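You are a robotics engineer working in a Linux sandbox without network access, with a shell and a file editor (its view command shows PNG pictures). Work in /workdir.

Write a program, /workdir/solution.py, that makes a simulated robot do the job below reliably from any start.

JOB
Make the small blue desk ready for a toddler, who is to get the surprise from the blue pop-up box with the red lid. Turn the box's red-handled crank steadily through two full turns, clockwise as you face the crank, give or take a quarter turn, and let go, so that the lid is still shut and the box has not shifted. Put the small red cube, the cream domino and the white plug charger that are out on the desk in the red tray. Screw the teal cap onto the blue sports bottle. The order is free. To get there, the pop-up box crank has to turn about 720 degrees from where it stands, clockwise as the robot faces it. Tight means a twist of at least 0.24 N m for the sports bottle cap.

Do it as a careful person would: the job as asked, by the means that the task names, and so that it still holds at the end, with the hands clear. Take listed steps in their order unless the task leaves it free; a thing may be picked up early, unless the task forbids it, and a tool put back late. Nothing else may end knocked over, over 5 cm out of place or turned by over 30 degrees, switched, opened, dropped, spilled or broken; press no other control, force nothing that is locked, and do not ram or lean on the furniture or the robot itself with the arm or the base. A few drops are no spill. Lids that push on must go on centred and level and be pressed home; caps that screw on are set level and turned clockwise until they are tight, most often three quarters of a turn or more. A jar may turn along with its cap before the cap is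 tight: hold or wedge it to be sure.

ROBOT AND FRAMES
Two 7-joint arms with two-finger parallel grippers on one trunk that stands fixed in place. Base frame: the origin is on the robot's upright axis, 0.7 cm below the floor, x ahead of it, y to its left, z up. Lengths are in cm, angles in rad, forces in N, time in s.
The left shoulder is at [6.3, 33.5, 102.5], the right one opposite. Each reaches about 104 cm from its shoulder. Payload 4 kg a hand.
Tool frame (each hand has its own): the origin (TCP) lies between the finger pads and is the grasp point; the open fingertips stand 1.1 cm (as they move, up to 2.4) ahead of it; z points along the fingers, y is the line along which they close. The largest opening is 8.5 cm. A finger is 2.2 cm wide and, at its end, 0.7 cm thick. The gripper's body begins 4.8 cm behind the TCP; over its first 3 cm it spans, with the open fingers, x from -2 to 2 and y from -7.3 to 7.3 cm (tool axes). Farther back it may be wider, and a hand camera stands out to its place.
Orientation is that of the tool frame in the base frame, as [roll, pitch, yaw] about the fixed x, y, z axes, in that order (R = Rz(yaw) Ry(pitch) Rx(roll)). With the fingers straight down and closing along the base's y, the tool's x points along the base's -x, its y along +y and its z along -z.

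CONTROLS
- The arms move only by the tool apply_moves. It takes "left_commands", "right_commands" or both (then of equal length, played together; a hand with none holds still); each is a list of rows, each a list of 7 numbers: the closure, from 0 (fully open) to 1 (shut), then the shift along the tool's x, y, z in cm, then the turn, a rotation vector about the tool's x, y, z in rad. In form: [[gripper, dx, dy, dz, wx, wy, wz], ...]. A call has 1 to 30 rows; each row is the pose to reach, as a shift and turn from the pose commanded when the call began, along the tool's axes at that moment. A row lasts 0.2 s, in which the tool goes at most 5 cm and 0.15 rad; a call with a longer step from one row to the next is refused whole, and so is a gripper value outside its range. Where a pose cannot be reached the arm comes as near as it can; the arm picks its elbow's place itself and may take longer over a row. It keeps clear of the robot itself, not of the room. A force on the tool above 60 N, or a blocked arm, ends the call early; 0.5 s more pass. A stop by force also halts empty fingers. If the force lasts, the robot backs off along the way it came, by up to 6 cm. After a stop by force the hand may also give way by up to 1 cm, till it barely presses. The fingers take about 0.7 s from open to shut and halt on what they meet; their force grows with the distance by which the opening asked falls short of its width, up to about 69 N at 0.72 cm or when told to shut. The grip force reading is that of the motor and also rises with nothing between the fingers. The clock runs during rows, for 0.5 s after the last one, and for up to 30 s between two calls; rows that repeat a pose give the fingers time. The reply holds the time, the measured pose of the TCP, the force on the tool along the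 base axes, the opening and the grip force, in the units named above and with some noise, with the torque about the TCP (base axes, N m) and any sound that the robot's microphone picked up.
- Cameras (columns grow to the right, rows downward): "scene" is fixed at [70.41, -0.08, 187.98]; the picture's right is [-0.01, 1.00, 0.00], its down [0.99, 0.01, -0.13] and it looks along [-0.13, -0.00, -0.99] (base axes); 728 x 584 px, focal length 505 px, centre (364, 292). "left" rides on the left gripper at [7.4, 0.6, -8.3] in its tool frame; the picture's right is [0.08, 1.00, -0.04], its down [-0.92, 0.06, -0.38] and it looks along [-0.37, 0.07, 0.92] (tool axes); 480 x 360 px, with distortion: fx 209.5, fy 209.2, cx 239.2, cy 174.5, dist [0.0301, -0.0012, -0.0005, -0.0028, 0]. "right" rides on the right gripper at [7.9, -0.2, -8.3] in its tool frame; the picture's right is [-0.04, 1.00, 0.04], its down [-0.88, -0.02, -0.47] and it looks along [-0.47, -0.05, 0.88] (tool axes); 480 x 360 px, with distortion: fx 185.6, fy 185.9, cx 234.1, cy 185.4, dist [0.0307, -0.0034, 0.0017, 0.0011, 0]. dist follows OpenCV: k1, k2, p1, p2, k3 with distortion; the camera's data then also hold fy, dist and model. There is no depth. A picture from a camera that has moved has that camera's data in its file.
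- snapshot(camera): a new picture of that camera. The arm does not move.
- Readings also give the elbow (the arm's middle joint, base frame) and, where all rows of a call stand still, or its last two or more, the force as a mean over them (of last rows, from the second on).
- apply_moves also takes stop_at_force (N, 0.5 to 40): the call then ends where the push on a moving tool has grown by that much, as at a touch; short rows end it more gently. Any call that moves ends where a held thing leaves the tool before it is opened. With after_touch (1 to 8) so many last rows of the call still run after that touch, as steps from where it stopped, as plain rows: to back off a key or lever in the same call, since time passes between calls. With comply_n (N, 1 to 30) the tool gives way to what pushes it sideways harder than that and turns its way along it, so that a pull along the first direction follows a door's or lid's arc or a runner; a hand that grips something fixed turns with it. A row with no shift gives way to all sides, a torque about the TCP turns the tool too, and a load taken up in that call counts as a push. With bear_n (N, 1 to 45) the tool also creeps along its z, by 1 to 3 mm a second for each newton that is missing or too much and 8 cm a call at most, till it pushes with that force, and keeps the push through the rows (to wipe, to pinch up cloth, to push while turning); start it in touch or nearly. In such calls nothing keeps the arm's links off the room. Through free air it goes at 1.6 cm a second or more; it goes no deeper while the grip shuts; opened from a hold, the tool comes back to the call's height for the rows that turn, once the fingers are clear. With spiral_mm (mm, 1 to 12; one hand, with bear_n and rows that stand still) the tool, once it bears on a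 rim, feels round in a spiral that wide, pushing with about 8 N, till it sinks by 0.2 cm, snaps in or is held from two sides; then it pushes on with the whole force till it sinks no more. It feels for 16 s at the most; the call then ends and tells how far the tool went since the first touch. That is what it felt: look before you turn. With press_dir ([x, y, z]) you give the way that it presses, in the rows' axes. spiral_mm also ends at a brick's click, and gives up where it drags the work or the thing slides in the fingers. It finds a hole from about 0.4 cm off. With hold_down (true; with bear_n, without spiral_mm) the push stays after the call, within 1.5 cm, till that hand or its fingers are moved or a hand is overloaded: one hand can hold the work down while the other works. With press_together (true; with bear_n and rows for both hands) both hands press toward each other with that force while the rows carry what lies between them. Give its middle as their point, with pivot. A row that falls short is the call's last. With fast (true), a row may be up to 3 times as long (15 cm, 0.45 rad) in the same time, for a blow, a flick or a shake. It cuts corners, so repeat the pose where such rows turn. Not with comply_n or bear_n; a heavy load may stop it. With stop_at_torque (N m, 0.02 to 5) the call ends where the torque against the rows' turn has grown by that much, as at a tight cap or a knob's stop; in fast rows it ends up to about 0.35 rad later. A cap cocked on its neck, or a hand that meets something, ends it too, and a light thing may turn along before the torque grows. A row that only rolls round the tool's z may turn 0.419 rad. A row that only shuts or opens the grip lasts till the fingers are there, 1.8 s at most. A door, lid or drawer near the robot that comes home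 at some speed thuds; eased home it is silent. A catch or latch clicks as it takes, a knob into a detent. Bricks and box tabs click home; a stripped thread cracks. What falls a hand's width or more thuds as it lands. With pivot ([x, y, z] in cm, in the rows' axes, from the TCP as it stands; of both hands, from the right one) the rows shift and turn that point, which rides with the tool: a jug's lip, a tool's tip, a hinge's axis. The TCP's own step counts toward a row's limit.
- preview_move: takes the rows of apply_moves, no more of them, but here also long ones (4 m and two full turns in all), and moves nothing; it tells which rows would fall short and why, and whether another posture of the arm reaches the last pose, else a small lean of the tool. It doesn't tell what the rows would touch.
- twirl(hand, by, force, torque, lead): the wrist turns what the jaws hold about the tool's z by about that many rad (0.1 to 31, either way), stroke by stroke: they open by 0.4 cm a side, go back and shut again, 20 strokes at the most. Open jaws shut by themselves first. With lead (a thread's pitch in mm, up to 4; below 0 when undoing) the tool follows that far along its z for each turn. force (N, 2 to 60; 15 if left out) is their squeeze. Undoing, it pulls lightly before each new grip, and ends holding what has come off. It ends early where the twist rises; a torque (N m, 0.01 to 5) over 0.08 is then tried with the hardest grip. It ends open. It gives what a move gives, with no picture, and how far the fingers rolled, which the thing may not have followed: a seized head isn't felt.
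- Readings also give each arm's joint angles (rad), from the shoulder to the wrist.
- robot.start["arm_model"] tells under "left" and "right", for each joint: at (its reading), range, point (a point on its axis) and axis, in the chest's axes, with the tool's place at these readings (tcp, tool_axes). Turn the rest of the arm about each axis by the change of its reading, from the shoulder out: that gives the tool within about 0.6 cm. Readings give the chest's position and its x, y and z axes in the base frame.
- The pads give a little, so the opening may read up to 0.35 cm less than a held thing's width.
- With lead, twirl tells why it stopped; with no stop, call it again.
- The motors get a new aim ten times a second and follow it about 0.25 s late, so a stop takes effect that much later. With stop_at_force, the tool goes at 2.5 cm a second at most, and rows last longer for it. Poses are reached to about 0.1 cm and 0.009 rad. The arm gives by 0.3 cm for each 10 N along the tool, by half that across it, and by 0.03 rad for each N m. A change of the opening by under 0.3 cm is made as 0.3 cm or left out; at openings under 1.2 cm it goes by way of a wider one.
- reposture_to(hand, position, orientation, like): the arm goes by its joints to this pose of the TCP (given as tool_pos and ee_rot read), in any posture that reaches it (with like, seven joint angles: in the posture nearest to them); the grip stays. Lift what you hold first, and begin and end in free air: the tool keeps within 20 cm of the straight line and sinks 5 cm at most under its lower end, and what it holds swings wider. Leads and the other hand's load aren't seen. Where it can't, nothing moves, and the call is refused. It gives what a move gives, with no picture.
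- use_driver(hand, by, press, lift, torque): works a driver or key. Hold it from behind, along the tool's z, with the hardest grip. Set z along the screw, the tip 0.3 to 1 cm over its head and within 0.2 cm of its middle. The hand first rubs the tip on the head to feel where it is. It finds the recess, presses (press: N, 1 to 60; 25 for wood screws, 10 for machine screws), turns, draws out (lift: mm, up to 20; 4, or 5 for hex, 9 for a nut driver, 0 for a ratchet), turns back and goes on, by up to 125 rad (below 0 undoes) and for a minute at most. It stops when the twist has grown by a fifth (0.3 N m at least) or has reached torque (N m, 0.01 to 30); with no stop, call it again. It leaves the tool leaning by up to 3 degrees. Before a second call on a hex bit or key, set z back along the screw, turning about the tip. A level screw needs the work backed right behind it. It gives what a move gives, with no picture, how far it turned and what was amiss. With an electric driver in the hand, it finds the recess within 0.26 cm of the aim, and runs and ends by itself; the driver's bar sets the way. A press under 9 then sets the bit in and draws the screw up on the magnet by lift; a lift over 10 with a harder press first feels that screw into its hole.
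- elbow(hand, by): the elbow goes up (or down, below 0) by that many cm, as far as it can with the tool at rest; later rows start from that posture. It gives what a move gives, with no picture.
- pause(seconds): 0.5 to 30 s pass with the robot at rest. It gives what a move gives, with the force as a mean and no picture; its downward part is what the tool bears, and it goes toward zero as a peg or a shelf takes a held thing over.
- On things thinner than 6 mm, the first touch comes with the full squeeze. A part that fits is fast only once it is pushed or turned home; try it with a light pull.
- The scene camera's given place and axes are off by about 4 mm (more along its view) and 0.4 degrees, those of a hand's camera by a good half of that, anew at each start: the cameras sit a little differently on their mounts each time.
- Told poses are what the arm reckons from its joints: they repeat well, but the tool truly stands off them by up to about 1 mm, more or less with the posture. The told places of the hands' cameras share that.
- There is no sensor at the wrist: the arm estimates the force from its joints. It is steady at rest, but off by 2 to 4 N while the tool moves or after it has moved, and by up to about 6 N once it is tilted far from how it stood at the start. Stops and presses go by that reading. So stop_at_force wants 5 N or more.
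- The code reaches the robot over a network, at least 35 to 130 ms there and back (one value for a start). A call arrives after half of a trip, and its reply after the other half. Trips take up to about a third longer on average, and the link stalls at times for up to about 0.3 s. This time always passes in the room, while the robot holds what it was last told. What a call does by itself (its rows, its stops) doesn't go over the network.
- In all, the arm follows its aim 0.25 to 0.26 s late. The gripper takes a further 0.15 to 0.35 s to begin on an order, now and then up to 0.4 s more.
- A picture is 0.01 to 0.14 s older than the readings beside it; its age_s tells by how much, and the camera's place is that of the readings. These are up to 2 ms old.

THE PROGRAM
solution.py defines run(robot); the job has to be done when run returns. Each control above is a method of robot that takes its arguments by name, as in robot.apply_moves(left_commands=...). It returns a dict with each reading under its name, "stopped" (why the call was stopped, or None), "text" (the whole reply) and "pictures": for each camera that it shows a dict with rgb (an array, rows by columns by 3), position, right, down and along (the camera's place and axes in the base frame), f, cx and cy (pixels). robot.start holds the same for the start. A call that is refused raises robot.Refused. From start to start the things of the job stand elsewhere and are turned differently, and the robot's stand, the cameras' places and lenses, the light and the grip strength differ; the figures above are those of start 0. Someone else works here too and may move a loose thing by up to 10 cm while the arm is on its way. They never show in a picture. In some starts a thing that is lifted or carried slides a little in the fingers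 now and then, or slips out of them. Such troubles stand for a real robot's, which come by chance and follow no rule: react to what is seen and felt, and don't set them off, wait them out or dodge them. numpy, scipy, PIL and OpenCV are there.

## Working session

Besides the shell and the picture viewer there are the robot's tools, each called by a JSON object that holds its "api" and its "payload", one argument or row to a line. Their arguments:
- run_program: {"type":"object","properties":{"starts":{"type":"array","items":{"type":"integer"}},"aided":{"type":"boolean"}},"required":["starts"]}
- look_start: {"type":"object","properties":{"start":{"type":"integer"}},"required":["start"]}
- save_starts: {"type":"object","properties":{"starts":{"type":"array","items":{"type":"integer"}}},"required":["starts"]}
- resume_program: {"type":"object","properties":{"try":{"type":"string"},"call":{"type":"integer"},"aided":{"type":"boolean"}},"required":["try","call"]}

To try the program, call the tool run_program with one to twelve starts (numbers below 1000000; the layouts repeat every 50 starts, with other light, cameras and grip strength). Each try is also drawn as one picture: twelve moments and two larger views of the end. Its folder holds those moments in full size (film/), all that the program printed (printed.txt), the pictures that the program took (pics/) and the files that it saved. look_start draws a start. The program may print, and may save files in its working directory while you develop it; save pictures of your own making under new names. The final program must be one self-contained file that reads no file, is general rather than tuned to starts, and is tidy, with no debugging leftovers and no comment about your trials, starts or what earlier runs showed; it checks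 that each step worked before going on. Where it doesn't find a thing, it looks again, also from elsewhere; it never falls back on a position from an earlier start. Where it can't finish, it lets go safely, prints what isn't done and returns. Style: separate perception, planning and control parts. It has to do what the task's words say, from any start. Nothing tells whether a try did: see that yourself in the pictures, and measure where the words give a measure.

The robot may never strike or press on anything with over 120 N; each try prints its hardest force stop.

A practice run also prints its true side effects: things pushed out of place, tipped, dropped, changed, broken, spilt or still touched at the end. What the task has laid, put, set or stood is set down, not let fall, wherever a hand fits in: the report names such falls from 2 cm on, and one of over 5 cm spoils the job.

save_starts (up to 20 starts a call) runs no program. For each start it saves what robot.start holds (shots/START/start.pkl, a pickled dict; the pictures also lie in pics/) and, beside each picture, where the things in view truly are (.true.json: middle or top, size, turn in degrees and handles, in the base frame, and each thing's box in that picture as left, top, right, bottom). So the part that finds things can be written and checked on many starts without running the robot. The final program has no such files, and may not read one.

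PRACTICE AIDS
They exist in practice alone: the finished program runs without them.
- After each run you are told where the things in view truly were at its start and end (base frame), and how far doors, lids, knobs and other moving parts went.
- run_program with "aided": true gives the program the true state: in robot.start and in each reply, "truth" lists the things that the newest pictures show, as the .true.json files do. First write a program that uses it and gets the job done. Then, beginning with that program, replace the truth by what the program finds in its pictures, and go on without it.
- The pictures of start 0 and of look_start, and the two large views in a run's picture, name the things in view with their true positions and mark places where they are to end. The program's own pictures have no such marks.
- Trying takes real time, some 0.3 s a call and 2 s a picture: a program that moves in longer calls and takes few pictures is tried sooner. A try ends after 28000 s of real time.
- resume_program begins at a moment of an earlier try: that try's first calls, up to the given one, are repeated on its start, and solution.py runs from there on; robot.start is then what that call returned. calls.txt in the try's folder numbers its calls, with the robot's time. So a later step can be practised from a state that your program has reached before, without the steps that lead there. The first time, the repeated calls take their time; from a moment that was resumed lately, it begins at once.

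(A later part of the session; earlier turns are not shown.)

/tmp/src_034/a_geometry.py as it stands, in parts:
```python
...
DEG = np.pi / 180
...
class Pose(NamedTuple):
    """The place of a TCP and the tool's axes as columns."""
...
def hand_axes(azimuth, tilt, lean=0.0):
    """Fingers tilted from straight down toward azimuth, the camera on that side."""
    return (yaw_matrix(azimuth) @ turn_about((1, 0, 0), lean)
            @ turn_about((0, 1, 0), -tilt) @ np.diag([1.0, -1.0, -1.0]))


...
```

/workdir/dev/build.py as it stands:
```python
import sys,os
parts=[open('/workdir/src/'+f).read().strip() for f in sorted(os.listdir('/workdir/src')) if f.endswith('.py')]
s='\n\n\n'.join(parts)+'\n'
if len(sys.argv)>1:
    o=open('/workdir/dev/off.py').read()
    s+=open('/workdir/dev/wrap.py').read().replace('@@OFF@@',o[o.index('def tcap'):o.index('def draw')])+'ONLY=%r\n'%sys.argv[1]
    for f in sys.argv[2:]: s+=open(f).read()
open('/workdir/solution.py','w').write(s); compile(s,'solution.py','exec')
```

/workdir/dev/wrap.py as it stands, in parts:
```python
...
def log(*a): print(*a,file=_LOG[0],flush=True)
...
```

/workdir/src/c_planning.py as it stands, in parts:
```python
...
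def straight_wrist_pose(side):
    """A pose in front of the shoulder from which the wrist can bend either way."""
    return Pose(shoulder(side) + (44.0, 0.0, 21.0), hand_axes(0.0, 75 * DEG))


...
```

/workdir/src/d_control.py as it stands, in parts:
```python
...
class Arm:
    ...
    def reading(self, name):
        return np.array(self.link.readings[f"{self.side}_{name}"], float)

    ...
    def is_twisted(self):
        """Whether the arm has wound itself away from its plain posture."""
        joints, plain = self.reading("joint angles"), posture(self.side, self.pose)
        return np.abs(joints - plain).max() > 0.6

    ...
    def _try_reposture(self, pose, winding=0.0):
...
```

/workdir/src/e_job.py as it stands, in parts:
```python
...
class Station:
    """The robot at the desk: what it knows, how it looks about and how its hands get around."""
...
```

```bash
cd /workdir && cat > dev/exp_unwind.py <<'E'

def _run(robot):
    st=Station(robot); arm=st.arms['right']; arm.closure=1.0
    goal=arm.pose; w=arm.reading('joint angles')*(0,0,0,0,1,0,1); s=straight_wrist_pose('right')
    for k in (1,.5,0): arm._try_reposture(s,w*k)
    arm._try_reposture(goal)
    log('J',arm.reading('joint angles'),arm.opening)
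    if arm.is_twisted():
        for az in (-.3,.3): arm._try_reposture(Pose(s.p,hand_axes(az,75*DEG)),0)
        arm._try_reposture(s); arm._try_reposture(goal)
E
python3 dev/build.py c dev/exp_unwind.py
```

```text
(no output)
```

{"api": "resume_program", "payload": {
  "try": "034_start165",
  "call": 157
}}

```text
start 165: the program ran to its end; ended at 276 s after 12 calls; force stops 0; side effects: sports bottle is still touched; sports bottle/cap is still touched; picture: runs/041_start165/film.png
truly, at the start (base frame, cm): pop-up box crank middle [52.6, -25.2, 84.9], turned to 0.0 degrees (shut 0.0, open 360.0); cube block middle [68.3, -35.1, 76.2], turned -167.0 degrees; domino tray middle [62.6, -0.4, 76.0], turned 130.0 degrees; domino middle [56.6, 15.9, 75.1], turned -72.0 degrees; domino tray top [62.6, -0.4, 75.1], turned 130.0 degrees; plug charger middle [66.6, 19.5, 75.9], turned -28.0 degrees; sports bottle middle [79.5, -32.3, 87.9], turned 57.0 degrees; pop-up box lid middle [62.1, -24.5, 88.7], turned to 0.5 degrees (shut 0.0, open 115.0); pop-up box middle [62.1, -24.7, 81.5], turned -177.0 degrees
truly, at the end (base frame, cm): pop-up box crank middle [52.6, -25.2, 84.9], turned to 0.0 degrees (shut 0.0, open 360.0); cube block middle [61.9, 0.4, 76.7], turned 25.0 degrees; domino tray middle [62.6, -0.4, 76.0], turned 130.0 degrees; domino middle [59.0, 4.0, 75.5], turned 40.0 degrees; domino tray top [62.6, -0.4, 75.1], turned 130.0 degrees; plug charger middle [65.8, -4.3, 76.3], turned 26.0 degrees; sports bottle middle [84.0, -22.4, 87.9], turned 57.0 degrees; sports bottle cap middle [50.6, -33.7, 124.4], turned -52.0 degrees; pop-up box lid middle [62.1, -24.5, 88.7], turned to 0.0 degrees (shut 0.0, open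 115.0); pop-up box middle [62.1, -24.7, 81.5], turned -177.0 degrees; small desk middle [75.5, -17.2, 36.9], turned -87.0 degrees; router middle [85.9, 7.1, 83.7], turned -84.0 degrees
truly, parts that move: pop-up box crank turns from 0 (shut) to 360 (open) degrees: 0 at the start, 0 to 0 on the way, 0 at the end; pop-up box lid turns from 0 (shut) to 115 (open) degrees: 0.5 at the start, 0 to 0.5 on the way, 0 at the end
```

```bash
cd /workdir && r=$(ls runs | tail -1); echo $r; cut -c1-200 runs/$r/log.txt; grep -c REFUSED runs/0[23]*/log.txt | grep -v ":0"
```

```text
041_start165
    1 R _try_reposture<_run<run<<module><_run_code t 275.8 [50.29, -33.51, 123.56] F [1.0, 1.1, -4.9] Tz -0.25 0.22 w 6.88 73.4 J 0.1 -0.4 0.1 2.3 2.6 0.1 -2.6 E 141 
    2 reposture_to REFUSED it found no way there; nothing moved
    3 reposture_to REFUSED it found no way there; nothing moved
    4 reposture_to REFUSED it found no way there; nothing moved
J [ 0.11 -0.38  0.09  2.27  2.63  0.08 -2.6 ] 6.88
    5 reposture_to REFUSED it found no way there; nothing moved
    6 reposture_to REFUSED it found no way there; nothing moved
    7 reposture_to REFUSED it found no way there; nothing moved
    8 reposture_to REFUSED it found no way there; nothing moved
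runs/023_start104/log.txt:1
runs/027_start115/log.txt:3
runs/028_start112/log.txt:1
runs/029_start23/log.txt:1
runs/030_start24/log.txt:1
runs/034_start165/log.txt:4
runs/038_start165/log.txt:2
```

```bash
cd /workdir && cp /tmp/src_034/d_control.py src/d_control.py && python3 dev/build.py && awk 'length>120{print FILENAME": "FNR": "length}' src/*.py; python3 - <<'E'
import ast,re
s=open('/workdir/solution.py').read(); t=ast.parse(s)
names=set()
for n in ast.walk(t):
    if isinstance(n,(ast.FunctionDef,ast.ClassDef)): names.add(n.name)
    elif isinstance(n,ast.Name) and isinstance(n.ctx,ast.Store) and n.id.isupper(): names.add(n.id)
    elif isinstance(n,ast.alias): names.add(n.asname or n.name)
    elif isinstance(n,ast.Attribute) and isinstance(n.ctx,ast.Store): names.add(n.attr)
print([n for n in names if len(re.findall(r'\b'+n+r'\b',s))<2])
for f in ast.walk(t):
    if isinstance(f,ast.FunctionDef):
        st={n.id for n in ast.walk(f) if isinstance(n,ast.Name) and isinstance(n.ctx,ast.Store)}|{a.arg for a in f.args.args}
        ld={n.id for n in ast.walk(f) if isinstance(n,ast.Name) and isinstance(n.ctx,ast.Load)}
        u=st-ld-{'_','self'}
        if u: print(f.name,u)
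E
cat src/a_geometry.py
```

```text
[]
"""Make the small blue desk ready for a toddler.

The cube, the domino and the charger go into the tray, the cap is screwed onto
the bottle, and the crank of the pop-up box is turned twice.

The file has five parts: geometry, perception, planning, control and the job.
Lengths are in cm and angles in rad, in the robot's base frame.
"""
from contextlib import ExitStack, contextmanager, suppress
from dataclasses import dataclass, field, replace
from functools import cached_property, lru_cache
from itertools import islice, product
from typing import NamedTuple, Optional

import cv2
import numpy as np
from scipy import ndimage
from scipy.sparse.csgraph import dijkstra
from scipy.spatial.distance import cdist
from scipy.spatial.transform import Rotation

# =============================================================================
# Geometry: poses, solids and the things on the desk
# =============================================================================

DEG = np.pi / 180
UP = np.array([0.0, 0.0, 1.0])
ITEM_NAMES = ("domino", "charger", "cube")
LOOSE_THINGS = frozenset({"tray", "bottle", "cap", *ITEM_NAMES})


def heading(angle):
    return np.array([np.cos(angle), np.sin(angle), 0.0])


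def bearing(vector):
    return float(np.arctan2(vector[1], vector[0]))


def wrap(angle):
    return (angle + np.pi) % (2 * np.pi) - np.pi


def turn_about(axis, angle):
    x, y, z = axis
    cross = np.array([[0.0, -z, y], [z, 0.0, -x], [-y, x, 0.0]])
    return np.eye(3) + np.sin(angle) * cross + (1 - np.cos(angle)) * cross @ cross


def yaw_matrix(angle):
    c, s = np.cos(angle), np.sin(angle)
    return np.array([[c, -s, 0.0], [s, c, 0.0], [0.0, 0.0, 1.0]])


def apart(a, b):
    """Distance between two points as seen from above."""
    return float(np.hypot(a[0] - b[0], a[1] - b[1]))


def at_height(point, z):
    return np.array([point[0], point[1], z], float)


def circle(centre, radius, first=(1, 0, 0), second=(0, 1, 0), count=40):
    angles = np.linspace(0, 2 * np.pi, count, endpoint=False)[:, None]
    return centre + radius * (np.cos(angles) * first + np.sin(angles) * second)


class Pose(NamedTuple):
    """The place of a TCP and the tool's axes as columns."""
    p: np.ndarray
    axes: np.ndarray

    def shifted(self, by):
        return Pose(self.p + by, self.axes)

    def raised(self, by):
        return self.shifted(UP * by)

    def swung(self, centre, angle):
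        """This pose, turned about the upright line through centre."""
        turn = yaw_matrix(angle)
        return Pose(centre + turn @ (self.p - centre), turn @ self.axes)

    def to_base(self, points):
        return points @ self.axes.T + self.p

    def to_tool(self, points):
        return (points - self.p) @ self.axes

    def turn_to(self, other):
        return Rotation.from_matrix(self.axes.T @ other.axes).as_rotvec()

    @property
    def azimuth(self):
        return wrap(bearing(self.axes[:, 1]) + np.pi / 2)

    @property
    def tilt(self):
        return float(np.arccos(np.clip(-self.axes[2, 2], -1, 1)))


def hand_axes(azimuth, tilt, lean=0.0):
    """Fingers tilted from straight down toward azimuth, the camera on that side."""
    return (yaw_matrix(azimuth) @ turn_about((1, 0, 0), lean)
            @ turn_about((0, 1, 0), -tilt) @ np.diag([1.0, -1.0, -1.0]))


def interpolate(poses, step, turn):
    """The way along poses in bounded steps, without its first pose."""
    way = []
    for a, b in zip(poses, poses[1:]):
        shift, spin = b.p - a.p, a.turn_to(b)
        count = int(np.ceil(max(np.linalg.norm(shift) / step, np.linalg.norm(spin) / turn, 1)))
        shares = np.arange(1, count + 1)[:, None] / count
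        turns = Rotation.from_rotvec(shares * spin).as_matrix()
        way += [Pose(a.p + share * shift, a.axes @ t) for share, t in zip(shares, turns)]
    return way


class Balls(NamedTuple):
    """A body as a set of spheres."""
    centres: np.ndarray
    radii: np.ndarray

    def distance(self, points):
        return (cdist(points, self.centres) - self.radii).min(axis=1)

    def joined(self, other):
        return Balls(np.vstack([self.centres, other.centres]), np.r_[self.radii, other.radii])


BOX_CORNERS = np.array(list(product((-0.5, 0.5), (-0.5, 0.5), (0.0, 1.0))))


def corner_distance(a, b):
    """Signed distance to a square corner, given those to the lines of its two sides."""
    return np.sqrt(np.maximum(a, 0) ** 2 + np.maximum(b, 0) ** 2) + np.minimum(np.maximum(a, b), 0)


@dataclass(eq=False)
class Solid:
    """An upright block or cylinder; foot is the middle of its underside."""
    foot: np.ndarray
    size: tuple
    yaw: float = 0.0
    is_round: bool = False

    @property
    def top(self):
        return self.foot + UP * self.size[2]

    @property
    def middle(self):
        return self.foot + UP * self.size[2] / 2

    def to_base(self, points):
        return np.asarray(points, float) @ yaw_matrix(self.yaw).T + self.foot

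    def to_own(self, points):
        return (points - self.foot) @ yaw_matrix(self.yaw)

    def corners(self):
        if self.is_round:
            return np.vstack([circle(end, self.size[0] / 2) for end in (self.foot, self.top)])
        return self.to_base(BOX_CORNERS * self.size)

    def rounded_corners(self, radius):
        """The corners of a block whose edges are rounded."""
        bulges = np.array([way / np.linalg.norm(way) for way in product((0, 1), repeat=3) if any(way)])
        signs = np.array(list(product((-1, 1), repeat=3)))[:, None]
        own = signs * (np.array(self.size) / 2 + radius * (bulges - 1))
        return self.to_base(own.reshape(-1, 3) + UP * self.size[2] / 2)

    def grown(self, by):
        return Solid(self.foot - UP * by, tuple(np.add(self.size, 2 * by)), self.yaw, self.is_round)

    def flat_distance(self, points):
        """Signed distance to the outline as seen from above."""
        own = self.to_own(points)
        x, y = np.abs(own[..., 0]), np.abs(own[..., 1])
        if self.is_round:
            return np.sqrt(x * x + y * y) - self.size[0] / 2
        return corner_distance(x - self.size[0] / 2, y - self.size[1] / 2)

    def distance(self, points):
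        half = self.size[2] / 2
        return corner_distance(self.flat_distance(points), np.abs(points[..., 2] - (self.foot[2] + half)) - half)

    def hides(self, points, eye):
        """Which of the points lie behind this solid as seen from eye."""
        block = replace(self, yaw=bearing(eye - self.foot)) if self.is_round else self
        start = block.to_own(points) - UP * self.size[2] / 2
        way = block.to_own(eye) - UP * self.size[2] / 2 - start + 1e-9
        a, b = ((side * np.array(self.size) - start) / way for side in (-0.5, 0.5))
        enter, leave = np.minimum(a, b).max(axis=-1), np.maximum(a, b).min(axis=-1)
        return np.maximum(enter, 0) < np.minimum(leave, 1)

    def skin(self):
        """Points spread over the surface."""
        if self.is_round:
            return self.corners()[::2]
        steps = np.linspace(-0.5, 0.5, 5)
        return self.to_base(np.array(list(product(steps, steps, (0.0, 1.0)))) * self.size)


@dataclass(eq=False)
class Item:
    """A small thing for the tray; a plug's pins stand out along its body's x."""
    name: str
    body: Solid
    pins: float = 0.0

    @property
    def whole(self):
        length, width, height = self.body.size
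        return Solid(self.body.to_base((self.pins / 2, 0, 0)),
                     (length + self.pins, width, height), self.body.yaw)

    def aligned_with(self, other):
        """The same item, with its yaw counted as near to the other's as its shape allows."""
        folds = 1 if self.pins else 4 if self.name == "cube" else 2
        between = self.body.yaw - other.body.yaw
        return self.turned(wrap(folds * between) / folds - between)

    def shares_place_with(self, other):
        return apart(self.body.foot, other.body.foot) < 1.8

    def turned(self, angle):
        return replace(self, body=replace(self.body, yaw=self.body.yaw + angle))

    def lying_as(self, whole):
        return replace(self, body=Solid(whole.to_base((-self.pins / 2, 0, 0)), self.body.size, whole.yaw))


@dataclass(eq=False)
class Tray:
    outer: Solid
    WALL = 0.45
    FLOOR = 0.4

    @property
    def inner(self):
        length, width, height = self.outer.size
        return Solid(self.outer.foot + UP * self.FLOOR,
                     (length - 2 * self.WALL, width - 2 * self.WALL, height - self.FLOOR),
                     self.outer.yaw)

    def solids(self):
        length, width, height = self.outer.size
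        walls = []
        for side in (-0.5, 0.5):
            walls += [((side * (length - self.WALL), 0, 0), (self.WALL, width, height)),
                      ((0, side * (width - self.WALL), 0), (length, self.WALL, height))]
        return [Solid(self.outer.to_base(at), size, self.outer.yaw) for at, size in walls]

    def holds(self, item):
        return self.inner.flat_distance(item.body.foot) < -0.5


@dataclass(eq=False)
class PopUpBox:
    """A cubic toy whose x runs along the crank's shaft, away from the crank.

    Its parts are given as shares of its edge. The crank's angle counts
    clockwise from upright, as one faces the crank.
    """
    lid_top: np.ndarray
    edge: float
    yaw: float
    crank: float = 0.0
    HEIGHT, LID_WIDTH, LID_THICKNESS = 1.04, 1.03, 0.03
    SHAFT_HEIGHT, THROW = 0.54, 0.27
    HANDLE_OUT, HANDLE_LENGTH, HANDLE_RADIUS = 0.25, 0.23, 0.06

    @property
    def body(self):
        width, height = self.LID_WIDTH * self.edge, self.HEIGHT * self.edge
        return Solid(self.lid_top - UP * height, (width, width, height), self.yaw)

    def part(self, foot, size):
        return Solid(self.body.to_base(np.multiply(foot, self.edge)),
                     tuple(np.multiply(size, self.edge)), self.yaw)

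    @property
    def lid(self):
        return self.part((0, 0, self.HEIGHT - self.LID_THICKNESS),
                         (self.LID_WIDTH, self.LID_WIDTH, self.LID_THICKNESS))

    @property
    def latch(self):
        return self.part((0, 0.57, 0.99), (0.23, 0.14, 0.06))

    @property
    def hub(self):
        """The middle of the circle on which the handle's middle runs."""
        return self.part((-0.5 - self.HANDLE_OUT, 0, self.SHAFT_HEIGHT), (0, 0, 0)).foot

    @property
    def handle(self):
        return self.hub + turn_about(heading(self.yaw), self.crank) @ UP * self.THROW * self.edge

    def handle_corners(self):
        half = heading(self.yaw) * self.HANDLE_LENGTH * self.edge / 2
        return np.vstack([circle(self.handle + end, self.HANDLE_RADIUS * self.edge,
                                 heading(self.yaw + np.pi / 2), UP, 20) for end in (half, -half)])

    def solids(self):
        size = tuple(np.multiply((0.38, 0.13, 0.13), self.edge))
        foot = self.handle + (heading(self.yaw) * 0.07 - UP * 0.065) * self.edge
        return [self.body, self.latch, Solid(foot, size, self.yaw)]


@dataclass(eq=False)
class Bottle:
    """An upright bottle; its parts are given as shares of its height."""
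    mouth: np.ndarray
    height: float
    NECK_WIDTH, BODY_WIDTH, BOOT_WIDTH = 0.208, 0.28, 0.31
    BOOT_TOP, BODY_TOP, NECK_FOOT = 0.32, 0.84, 0.9

    @property
    def foot(self):
        return self.mouth - UP * self.height

    def part(self, width, low, high):
        return Solid(self.foot + UP * low * self.height,
                     tuple(np.multiply((width, width, high - low), self.height)), is_round=True)

    @property
    def neck(self):
        return self.part(self.NECK_WIDTH, self.NECK_FOOT, 1.0)

    @property
    def body(self):
        return self.part(self.BODY_WIDTH, self.BOOT_TOP, self.BODY_TOP)

    def solids(self):
        return [self.part(self.BOOT_WIDTH, 0.0, self.BOOT_TOP),
                self.part(self.BODY_WIDTH, self.BOOT_TOP, self.NECK_FOOT), self.neck]

    def standing_at(self, place):
        return Bottle(at_height(place, self.mouth[2]), self.height)


@dataclass(eq=False)
class Cap:
    """A round cap whose spout points along its x; parts as shares of its width."""
    foot: np.ndarray
    width: float
    yaw: float
    WALL_HEIGHT, FULL_HEIGHT, SPOUT_REACH, SPOUT_WIDTH = 0.42, 0.815, 0.59, 0.25
    SEAT_DEPTH = 0.245
    WIDTH_PER_BOTTLE = 0.2555

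    @property
    def wall(self):
        return Solid(self.foot, tuple(np.multiply((1, 1, self.WALL_HEIGHT), self.width)),
                     self.yaw, True)

    @property
    def spout(self):
        length = self.SPOUT_REACH + 0.2
        foot = np.multiply((self.SPOUT_REACH - length / 2, 0, self.WALL_HEIGHT), self.width)
        size = np.multiply((length, self.SPOUT_WIDTH, self.FULL_HEIGHT - self.WALL_HEIGHT), self.width)
        return Solid(self.wall.to_base(foot), tuple(size), self.yaw)

    def spout_corners(self):
        """The spout is a bar that slants up from the middle of the cap."""
        side_view = ((-0.17, 0.56), (-0.12, 0.43), (0.05, 0.43), (self.SPOUT_REACH, 0.63), (0.52, self.FULL_HEIGHT))
        own = [(x, y * self.SPOUT_WIDTH, z) for x, z in side_view for y in (-0.5, 0.5)]
        return self.wall.to_base(np.multiply(own, self.width))

    def solids(self):
        """The room that the cap takes whichever way its spout points."""
        size = np.multiply((2 * self.SPOUT_REACH, 2 * self.SPOUT_REACH, self.FULL_HEIGHT), self.width)
        return [Solid(self.foot, tuple(size), is_round=True)]

    @classmethod
    def fitting(cls, bottle):
        return cls(bottle.mouth, cls.WIDTH_PER_BOTTLE * bottle.height, 0.0).seated_on(bottle)

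    def seated_on(self, bottle):
        return replace(self, foot=bottle.mouth - UP * self.SEAT_DEPTH * self.width)


@dataclass(eq=False)
class World:
    """The desk, with each thing where it was last known to be; one that was never found is None or left out.

    The missing things are those that have to be found, or found again, before a hand goes for them.
    """
    desk: Solid
    box: PopUpBox
    tray: Optional[Tray] = None
    bottle: Optional[Bottle] = None
    cap: Optional[Cap] = None
    items: dict = field(default_factory=dict)
    clutter: list = field(default_factory=list)
    missing: frozenset = LOOSE_THINGS

    @property
    def level(self):
        return self.desk.top[2]

    @property
    def is_capped(self):
        return self.cap is not None and self.cap.foot[2] > self.level + 10

    def enter(self, name, thing):
        """Note where a thing was seen, if it was."""
        if thing is not None:
            self.missing -= {name}
            if name in ITEM_NAMES:
                self.items[name] = thing
            else:
                setattr(self, name, thing)

    def raise_level(self, by):
        """Correct the desk's height, and with it that of the small things on it."""
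        self.desk = replace(self.desk, size=tuple(self.desk.size + UP * by))
        for solid in [item.body for item in self.items.values()] + [self.tray.outer]:
            solid.foot = solid.foot + UP * by
        if self.bottle is not None:
            self.bottle.height -= by

    def stand_bottle(self, bottle):
        self.bottle = bottle
        if self.is_capped:
            self.cap = self.cap.seated_on(bottle)

    def outline(self):
        """Points round the edge of the desk's top."""
        return Solid(self.desk.top, (*self.desk.size[:2], 0), self.desk.yaw).skin()

    def room(self):
        """The wall behind the desk and the screen that hangs out from it."""
        depth, width, height = self.desk.size
        wall = self.desk.to_base((depth / 2 + 12, 0, 0))
        screen = self.desk.to_base((0.42 * depth + 10, 0, height + 0.93 * depth))
        return [Solid(foot, (20, 3 * width, 200), self.desk.yaw) for foot in (wall, screen)]

    def obstacles(self, *but):
        """Everything on and over the desk except the things named; the box gets a wider berth."""
        solids = self.room() + self.clutter
        for name in ("box", "tray", "bottle", "cap"):
            thing = getattr(self, name)
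            if thing is not None and name not in but:
                solids += [each.grown(0.6 * (name == "box")) for each in thing.solids()]
        return solids + [item.whole for name, item in self.items.items() if name not in but]
```

```bash
cd /workdir && sed -n 325,722p src/b_perception.py
```

```text
def wide_red_patches(views):
    """The widest red patches on which the views agree, each at the height where it is widest."""
    area = Solid(np.array([65.0, rough_desk_middle(views[0])[1], 0.0]), (70, 100, 0))
    grid = np.array([level_grid(area, z, 0.6) for z in np.arange(68.0, 104.0, 0.75)])
    room = np.array([ndimage.distance_transform_edt(ndimage.binary_fill_holes(level), 0.6)
                     for level in is_lid_red(views, grid)])
    room = ndimage.uniform_filter(room, 3)
    while room.max() > 2:
        middle = grid[np.unravel_index(room.argmax(), room.shape)]
        near = level_grid(Solid(middle, (22, 22, 0)), middle[2])
        yield from (patch for _, patch in patches(is_lid_red(views, near), near, 1)[:1])
        room[np.linalg.norm((grid - middle)[..., :2], axis=-1) < 10] = 0


def lid_shift(view, box, reach=28):
    """By about how many pixels the red lid in a view lies off the box's."""
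    lid = view.silhouette(box.lid.corners()).astype(np.float32)
    red = cv2.GaussianBlur((view.mask("red") - 0.5) * view.clear, (0, 0), 2)
    return np.subtract(cv2.minMaxLoc(cv2.matchTemplate(np.pad(red, reach), lid, cv2.TM_CCORR))[3], reach)


class BoxFit(NamedTuple):
    """A fitted box, and the centres that bring the views into line with it."""
    support: float
    has_handle: bool
    box: PopUpBox
    centres: np.ndarray


def line_up(views, box):
    """Fit a guess of the box; the scene view, whose mounting is most in doubt, is shifted onto it."""
    scene, told = views[0], views[0].centre
    for asked in (views[1:], views):
        box = fit_box(asked, box, (1, 1, 1.5, 0.7, 0.1, 0.01), 1.5)[0]
        scene.centre = scene.centre + lid_shift(scene, box)
    crank = find_crank(views, box)
    box, support, shifts = fit_box(views, replace(box, crank=crank or 0.0), (1, 1, 1.5, 0.7, 0.1, 0.2), 0.6)
    centres, scene.centre = [view.centre for view in views] + shifts, told
    return BoxFit(support, crank is not None, box, centres)


def find_box(views):
    """The box, known by its square red lid and its handle, or None; it also brings the views into line.

    Other red things may run into the lid in a view, so a poor fit is tried again nearer to each hand and farther.
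    """
    guesses = [PopUpBox(lid.foot, max(lid.size[1] / PopUpBox.LID_WIDTH, 11.5), wrap(4 * lid.yaw) / 4)
               for lid in islice(wide_red_patches(views), 3)]
    best = None
    while guesses and (best is None or best.support < 0.85):
        fit = max((line_up(views, box) for box in guesses), key=lambda each: each.support)
        if best is not None and fit.support < best.support + 0.02:
            break
        best, top = fit, fit.box.lid_top
        guesses = [replace(fit.box, lid_top=top + share * (view.eye - top))
                   for share, view in product((-0.05, 0.05), views[1:])]
    if best is None or best.support < 0.55 or not best.has_handle:
        return None
    for view, centre in zip(views, best.centres):
        view.centre = centre
    return best.box


def find_desk(views, box):
    """The blue top on which the box stands: where a top of the desk's proportions covers most blue."""
    level, cell = box.body.foot[2], 0.5
    size = np.multiply(DESK_SHAPE, level)
    best = (-1.0,)
    for yaw in box.yaw + np.arange(-12, 13, 2) * DEG:
        grid = level_grid(Solid(box.body.foot, (*2 * size[:2], 0), yaw), level, cell)
        votes = [view.sample(view.mask("blue"), view.project(grid)) for view in views]
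        blue = (np.sum(votes, axis=0) / np.maximum(np.sum([view.sees(grid) for view in views], axis=0), 2)) ** 2
        cover = ndimage.uniform_filter(blue, (size[:2] / cell).astype(int), mode="constant")
        if cover.max() > best[0]:
            best = (cover.max(), grid[cover > 0.995 * cover.max()].mean(axis=0), yaw)
    return Solid(at_height(best[1], 0), tuple(size), best[2])


# --- The bottle and its cap --------------------------------------------------

def fit_bottle(views, bottle, spread, reach, hiders=()):
    """The bottle fitted to the views, or None; spread is for its foot and its height."""
    def make(v):
        return Bottle(v[:3] + UP * v[3], v[3])

    def model(v):
        neck, body = make(v).neck, make(v).body
        return [neck.corners(), np.vstack([body.corners(), circle(neck.foot, 0.53 * neck.size[0])])]

    values, support, _ = fit_outline(views, "cyan", model, [*bottle.foot, bottle.height], spread, reach, hiders)
    return make(values) if support > 0.45 else None


def find_bottle(views, world):
    """The bottle where it stands on the desk, or None; a height that is known already is kept.

    From above its cap may hide it, so the views from the hands are also asked alone.
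    """
    edge, hiders = world.box.edge, [world.box.body.grown(0.5)]
    grid = level_grid(world.desk, world.level, 0.5)
    height, doubt = (1.9 * edge, 1.5) if world.bottle is None else (world.bottle.height, 0.001)
    for asked in (views, [view for view in views if view.on_hand]):
        cyan = np.ones(grid.shape[:2], bool)
        for share in (0.85, 1.1, 1.35):
            agreed, count = coloured(asked, "cyan", grid + UP * share * edge, hiders)
            cyan &= agreed & (count > 1)
        for _, patch in patches(cyan, grid, 5)[:2]:
            guess = Bottle(patch.foot + UP * height, height)
            bottle = fit_bottle(asked, guess, (2, 2, 0.001, doubt), 1.8, hiders)
            if bottle is not None:
                return bottle
    return None


def fit_neck(views, bottle, hiders):
    """The bottle with its mouth measured in close views, or None."""
    def neck(v):
        return Bottle(v[:3], v[3]).neck

    def model(v):
        shoulder_ring = circle(neck(v).foot, 0.54 * neck(v).size[0])
        return [neck(v).corners(), np.vstack([Bottle(v[:3], v[3]).body.corners(), shoulder_ring])]

    values, support, _ = fit_outline(views, "cyan", model, [*bottle.mouth, bottle.height],
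                                     (0.6, 0.6, 0.6, 0.3), 1.0, hiders)
    return Bottle(values[:3], values[2] - bottle.foot[2]) if support > 0.45 else None


def is_mouth_bare(views, bottle):
    """Whether the top of the neck is about as light as the bottle's body; the cap is much darker."""
    rings = [circle(middle, 0.3 * bottle.neck.size[0]) for middle in (bottle.mouth - UP * 0.8, bottle.body.middle)]
    shares = []
    for view in views:
        if view.on_hand and view.sees(np.vstack(rings)).mean() > 0.9:
            top, body = (view.sample(view.rgb[..., 1], view.project(ring)) for ring in rings)
            shares.append(np.median(top) / (np.percentile(body, 75) + 1))
    if not shares:
        return np.median(views[0].sample(views[0].rgb[..., 1], views[0].project(rings[0]))) > 100
    return np.mean(shares) > 0.62


def fit_cap(views, cap, spread, reach, hiders=(), colour="teal"):
    """The cap fitted to the views, or None; spread is for its foot, width and yaw."""
    def make(v):
        return Cap(v[:3], *v[3:])

    values, support, _ = fit_outline(views, colour, lambda v: [make(v).wall.corners(), make(v).spout_corners()],
                                     [*cap.foot, cap.width, cap.yaw], spread, reach, hiders)
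    return make(values) if support > 0.4 else None


def fit_held_cap(view, cap):
    """The cap in the fingers, or None; from so near a sheen may hide its colour, so any edge counts."""
    return fit_cap([view], cap, (0.4, 0.4, 0.1, 0.08, 0.1), 0.6, colour=None)


def spout_direction(views, cap):
    """The yaw at which the spout's outline lies best on edges in the pictures."""
    yaws = np.arange(0, 360, 5) * DEG
    scores = np.zeros(len(yaws))
    for view in views:
        green = np.log(view.rgb[..., 1] + 10)
        slopes = [ndimage.gaussian_filter(green, 0.8, order=order) for order in ((0, 1), (1, 0))]
        for index, yaw in enumerate(yaws):
            hull = cv2.convexHull(view.project(replace(cap, yaw=yaw).spout_corners()).astype(np.float32))[:, 0]
            for a, b in zip(hull, np.roll(hull, -1, axis=0)):
                normal = (b - a)[::-1] * (1, -1)
                lines = (np.linspace(a, b, 12)
                         + np.arange(-1.5, 1.6, 0.75)[:, None, None] * normal / (np.linalg.norm(normal) + 1e-6))
                across = sum(view.sample(slope, lines) * part for slope, part in zip(slopes, normal))
                scores[index] += np.abs((across * view.sample(view.clear, lines)).mean(axis=1)).max()
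    return yaws[scores.argmax()]


def tall_things(world):
    things = [world.box, world.bottle, world.cap if world.is_capped else None]
    return [solid.grown(0.4) for thing in things if thing is not None for solid in thing.solids()]


def find_cap(views, world):
    """The cap where it stands on the desk, or None; it is the greenest wide patch."""
    width = Cap.WIDTH_PER_BOTTLE * world.bottle.height if world.bottle else 0.5 * world.box.edge
    grid, hiders = level_grid(world.desk.grown(1), world.level + 0.3 * width), tall_things(world)
    teal = np.min([np.where(view.sees(grid, hiders), view.sample(view.mask("teal"), view.project(grid)), np.inf)
                   for view in views], axis=0)
    teal[np.isinf(teal) | (world.desk.flat_distance(grid) > 2)] = 0
    teal = ndimage.grey_opening(ndimage.grey_closing(teal, 5), int(0.4 * width / CELL))
    for size, patch in patches(teal > max(0.55 * teal.max(), 0.08), grid, 0.25 * width ** 2):
        if size < 2 * width ** 2:
            cap = Cap(at_height(patch.foot, world.level), width, 0.0)
            for reach in (1.0, 0.4):
                cap = cap and fit_cap(views, replace(cap, yaw=spout_direction(views, cap)),
                                      (1, 1, 0.1, 0.1, 0.05), reach, hiders)
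            if cap is not None:
                return cap
    return None


# --- The tray and the small things -------------------------------------------

def fit_tray(views, world, outer, reach, size_spread):
    def make(v):
        return Solid(at_height(v, world.level), tuple(v[3:]), v[2])

    def model(v):
        rim = make(v)
        rounded = [circle((u * (v[3] / 2 - 1.2), w * (v[4] / 2 - 1.2), z), radius, count=12)
                   for u, w in product((-1, 1), (-1, 1))
                   for z, radius in ((0.3, 0.8), (v[5] - 0.2, 1.2))]
        return [rim.to_base(np.vstack(rounded))]

    values, support, _ = fit_outline(views, "red", model, [*outer.foot[:2], outer.yaw, *outer.size],
                                     (1.5, 1.5, 0.15, 2 * size_spread, size_spread, 0.1), reach, tall_things(world))
    return Tray(make(values)) if support > 0.55 else None


def find_tray(views, world):
    grid = level_grid(world.desk.grown(7), world.level + 1.5)
    red = coloured(views, "red", grid, tall_things(world))[0]
    for _, patch in patches(red, grid, 50)[:1]:
        length = 1.35 * world.box.edge
        return fit_tray(views, world, replace(patch, size=(length, 0.555 * length, 0.14 * length)), 1.5, 0.5)
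    return None


def overlap(views, colour, body, hiders):
    """How well the picture of a block covers just the pixels of that colour around it."""
    both = either = 0
    for view in views:
        if view.sees(body.skin(), hiders).mean() > 0.6:
            mask = view.mask(colour) > 0
            inside, near = (view.silhouette(each.corners()) & (view.clear > 0) for each in (body, body.grown(0.8)))
            both += (mask & inside).sum()
            either += ((mask & near) | inside).sum()
    return both / max(either, 1)


def fit_block(views, colour, body, hiders, size_spread):
    """The block fitted to the views and how good the fit is, from 0 to 1."""
    def make(v):
        return Solid(at_height(v, body.foot[2]), tuple(np.multiply(body.size, v[3])), v[2])

    values, support, _ = fit_outline(views, colour, lambda v: [make(v).rounded_corners(0.15 * min(body.size))],
                                     [*body.foot[:2], body.yaw, 1.0], (1, 1, 0.4, size_spread), 0.7, hiders)
    return make(values), support * overlap(views, colour, make(values), hiders)


def pin_evidence(views, body, pins):
    """How much brighter the desk is where a plug's two pins would be than between and beside them."""
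    length, width, height = body.size
    evidence = []
    for view in views:
        own = [[(length / 2 + out * pins, across * width, height / 2) for out in (0.5, 0.65, 0.8)]
               for across in np.linspace(-0.6, 0.6, 25)]
        line = view.sample(view.shade("white"), view.project(body.to_base(own))).mean(axis=1)
        evidence.append(min(line[3:12].max(), line[13:22].max()) - max(line[9:16].min(), min(line[0], line[-1])))
    return max(evidence)


def fit_item(views, world, name, patch):
    """A small thing of that name fitted to a patch, on whichever face it lies, with a score."""
    length, width, height = np.multiply(ITEM_SHAPES[name], world.box.edge)
    faces = [((length, width, height), 1.0)]
    if name != "cube":
        faces += [((length, height, width), 0.9), ((width, height, length), 0.85)]
    colour, hiders, fits = ITEM_COLOURS[name], tall_things(world), []
    for size, likelihood in faces:
        for turn in np.arange(0, 90 if name == "cube" else 180, 30) * DEG:
            body, score = fit_block(views, colour, Solid(patch.foot, size, patch.yaw + turn), hiders, 0.03)
            if name == "charger" and size[0] == length:
                pins = PIN_LENGTH * world.box.edge
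                for each in (body, replace(body, yaw=body.yaw + np.pi)):
                    bonus = np.clip(pin_evidence(views, each, pins), 0, 0.3)
                    fits.append((likelihood * score * (1 + bonus), Item(name, each, pins)))
            else:
                fits.append((likelihood * score, Item(name, body)))
        if max(score for score, _ in fits) > 0.75:
            break
    return max(fits, key=lambda each: each[0])


def find_items(views, world, area):
    """The small things within an area of the desk, by their colours."""
    fits = []
    for colour in ("white", "red"):
        grid = level_grid(area, world.level + (1.4 if colour == "red" else 0.7))
        mask = coloured(views, colour, grid, tall_things(world) + [each.grown(0.3) for each in world.clutter[:1]])[0]
        if colour == "red" and world.tray is not None:
            mask &= coloured(views, colour, grid, tall_things(world) + [world.tray.outer.grown(0.35)])[0]
        # At the desk's edge a thing may run into a floor of its own colour.
        found, inner = (patches(mask & (world.desk.flat_distance(grid) < out), grid, 2.0)[:8] for out in (1.5, -1.5))
        found += [each for each in inner if all(apart(each[1].foot, other.foot) > 0.5 for _, other in found)]
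        for size, patch in found:
            if size > 60 or world.desk.flat_distance(patch.foot) > 0:
                continue
            in_tray = world.tray is not None and world.tray.inner.flat_distance(patch.foot) < 0
            patch.foot[2] = world.level + Tray.FLOOR * in_tray
            fits += [fit_item(views, world, name, patch) for name in ITEM_NAMES if ITEM_COLOURS[name] == colour]
    items = {}
    for score, item in sorted(fits, key=lambda each: -each[0]):
        if score > 0.3 and item.name not in items and not any(map(item.shares_place_with, items.values())):
            items[item.name] = item
    return items


def red_lightness(view, tray):
    """How light the red in a view is; all other colours count as the tray's floor."""
    lightness, is_red = np.log(view.rgb[..., 0] + 10), view.mask("red") > 0
    floor = lightness[is_red & view.silhouette(tray.inner.corners())]
    return np.where(is_red, lightness, np.median(floor) if floor.size else 0)


def find_cube_in_tray(views, world):
    """Red on red, the cube shows as a light square with shade all round it."""
    edge, inner = ITEM_SHAPES["cube"][0] * world.box.edge, world.tray.inner
    tops = level_grid(inner.grown(-0.45 * edge), inner.foot[2] + edge).reshape(-1, 1, 1, 3)
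    reds = [red_lightness(view, world.tray) for view in views]
    best = (0.1, None)
    for yaw in np.arange(0, 90, 10) * DEG:
        outwards = np.array([heading(yaw + quarter * np.pi / 2) for quarter in range(4)])[:, None]
        rims = tops + edge * (outwards / 2 + np.linspace(-0.35, 0.35, 5)[:, None] * np.roll(outwards, 1, axis=0))
        contrast = weight = 0.0
        for view, red in zip(views, reds):
            inside, outside = (view.sample(red, view.project(rims + by * outwards)) for by in (-0.35, 0.35))
            seen = view.sees(rims, tall_things(world)) * view.focal[0] / np.linalg.norm(view.eye - inner.foot)
            contrast = contrast + (seen * np.clip(inside - outside, -0.3, 0.3)).sum(axis=2)
            weight = weight + seen.sum(axis=2)
        scores = (contrast / (weight + 1)).min(axis=1)
        if scores.max() > best[0]:
            best = (scores.max(), Item("cube", Solid(tops[scores.argmax(), 0, 0] - UP * edge, (edge,) * 3, yaw)))
    return best[1]


def follow_item(views, world, item):
    """The item measured anew where it is expected, or None if it isn't there."""
    body, score = fit_block(views, ITEM_COLOURS[item.name], item.body, tall_things(world), 0.03)
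    return replace(item, body=body) if score > 0.3 else None


def find_router(views, world):
    """The large white thing on the desk and the room that its aerials take at its back."""
    grid = level_grid(world.desk, world.level + 2.5, 0.5)
    for _, patch in patches(coloured(views, "white", grid, tall_things(world))[0], grid, 70)[:1]:
        body = Solid(at_height(patch.foot, world.level), (*patch.size[:2], 0.33 * world.box.edge), patch.yaw)
        own = world.desk.to_own(body.corners())
        back = world.desk.to_base((own[:, 0].max() + 1, own[:, 1].mean(), world.level))
        return [body, Solid(back, (4, np.ptp(own[:, 1]), 1.45 * world.box.edge), world.desk.yaw)]
    return []


def enter_items(views, world, names):
    """Enter the named small things; the cube is looked for in the tray only if it may have got there."""
    items, cube = find_items(views, world, world.desk.grown(2)), world.items.get("cube")
    if "cube" not in items and cube and world.tray and ("cube" in world.missing or world.tray.holds(cube)):
        items["cube"] = find_cube_in_tray(views, world)
    others = [item for name, item in world.items.items() if name not in names]
    for name, item in items.items():
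        if name in names and item and not any(map(item.shares_place_with, others)):
            world.enter(name, item)


def find_things(views, world, names):
    """Enter the named things where the views show them; one that they don't show keeps its place."""
    for view in views:
        view.desk_outline = world.outline()
    bottle = find_bottle(views, world) if "bottle" in names else None
    if bottle is not None:
        world.enter("bottle", bottle)
        if not is_mouth_bare(views, bottle):
            cap = Cap.fitting(bottle)
            world.enter("cap", replace(cap, yaw=spout_direction(views, cap)))
        elif world.is_capped:
            world.cap, world.missing = None, world.missing | {"cap"}
    if "cap" in names and not world.is_capped:
        world.enter("cap", find_cap(views, world))
    if not world.clutter:
        world.clutter = find_router(views, world)
    if "tray" in names:
        world.enter("tray", find_tray(views, world))
    if names.intersection(ITEM_NAMES):
        enter_items(views, world, names)


def survey(views, known):
    """What is known, brought up to date by views from all round, the scene's first; None until the box is found."""
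    box = find_box(views)
    if known is None and box is None:
        return None
    world = replace(known, box=box or known.box, clutter=[]) if known else World(find_desk(views, box), box)
    find_things(views, world, LOOSE_THINGS)
    return world


def has_slid(before, after, solid):
    """Whether a thing that was gripped as solid has moved in the fingers between two views of that hand."""
    inside = before.silhouette(solid.grown(-0.25).corners()) & (before.clear > 0)
    details = [ndimage.gaussian_laplace(np.log(view.rgb[..., 1] + 10), 2.5)[inside] for view in (before, after)]
    return np.corrcoef(*details)[0, 1] < 0.25
```

```bash
cd /workdir && ls && ls src dev && wc -l solution.py && python3 dev/build.py && wc -l solution.py && tail -60 solution.py
```

```text
dev
pics
runs
shots
solution.py
src
start0
tab.py
v
worlds
worlds2
dev:
build.py
capfit.py
collect.py
e1.py
e2.py
e3.py
e4.py
e5.py
e6.py
e7.py
ed.py
ev.sh
exp_crank.py
exp_unwind.py
exp_yaw.py
lg.sh
lib0.py
mc.py
mc2.py
mc3.py
mc4.py
mkw.py
mont.py
off.py
ov.py
pc.py
plotw.py
reg.py
stress.py
sum.sh
syn.py
t1.py
t2.py
t3.py
t4.py
t5.py
t6.py
t7.py
t8.py
t9.py
vw.py
wrap.py

src:
a_geometry.py
b_perception.py
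c_planning.py
d_control.py
e_job.py
2855 solution.py
2855 solution.py
            raise Setback("the box isn't where it was")
        world.box = box
        self._count(box.crank)

    def _turn(self, arm, cranking):
        """Go in behind the handle and push it on at an even pace, for as long as it is seen to follow."""
        station, box = self.station, self.station.world.box
        at, goal = box.crank - Cranking.RUN_UP, box.crank + self.GOAL - self.turned
        arm.settle(cranking.entry(box))
        if arm.feel(cranking.pose(box, at), force=6.0):
            raise Setback("the fingers met the crank on their way in")
        while at < goal:
            angles = cranking.run(at, goal)
            self.pushed, at = angles[-1] - at, angles[-1]
            arm.move(*(cranking.pose(box, angle) for angle in angles))
            seen = find_crank([station.view(arm.side)], box)
            if seen is None or abs(wrap(seen - at)) > self.TOLERANCE:
                break
            box.crank = seen
            self._count(seen)
        pushed_box = replace(box, crank=at)
        arm.move(cranking.pose(box, at - Cranking.RUN_UP / 2), cranking.pose(box, at - Cranking.RUN_UP),
                 cranking.entry(pushed_box), step=1.0)
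        arm.move(cranking.lookout(box))


def work_through(station, tasks, most_attempts=9):
    """Attempt the open tasks, looking at the desk anew after each attempt."""
    while True:
        waiting = [task for task in tasks if not task.is_done() and task.attempts < most_attempts]
        if not waiting:
            return
        task = min(waiting, key=lambda each: each.attempts // 3)
        try:
            if not task.has_its_things():
                station.look_from_elsewhere()
            if not task.has_its_things():
                task.attempts += 2
                raise Setback("not all that it needs is to be seen")
            if not task.is_done():
                task.attempt()
        except Setback as setback:
            print(f"Setback in {task}: {setback}.")
            task.dead_ends += isinstance(setback, OutOfReach)
        task.attempts += 1
        station.stand_back()


def run(robot):
    station = Station(robot)
    tasks = None
    try:
        station.first_survey()
        mover = BottleMoving(station)
        tasks = [Stowing(station, name) for name in ITEM_NAMES] + [Capping(station, mover), mover, Winding(station)]
        work_through(station, tasks)
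    except Setback as setback:
        print(f"Stopped: {setback}.")
    undone = ["the whole job"] if tasks is None else [str(task) for task in tasks if not task.is_done()]
    print(f"Not done: {'; '.join(undone)}." if undone else "The desk is ready.")
```

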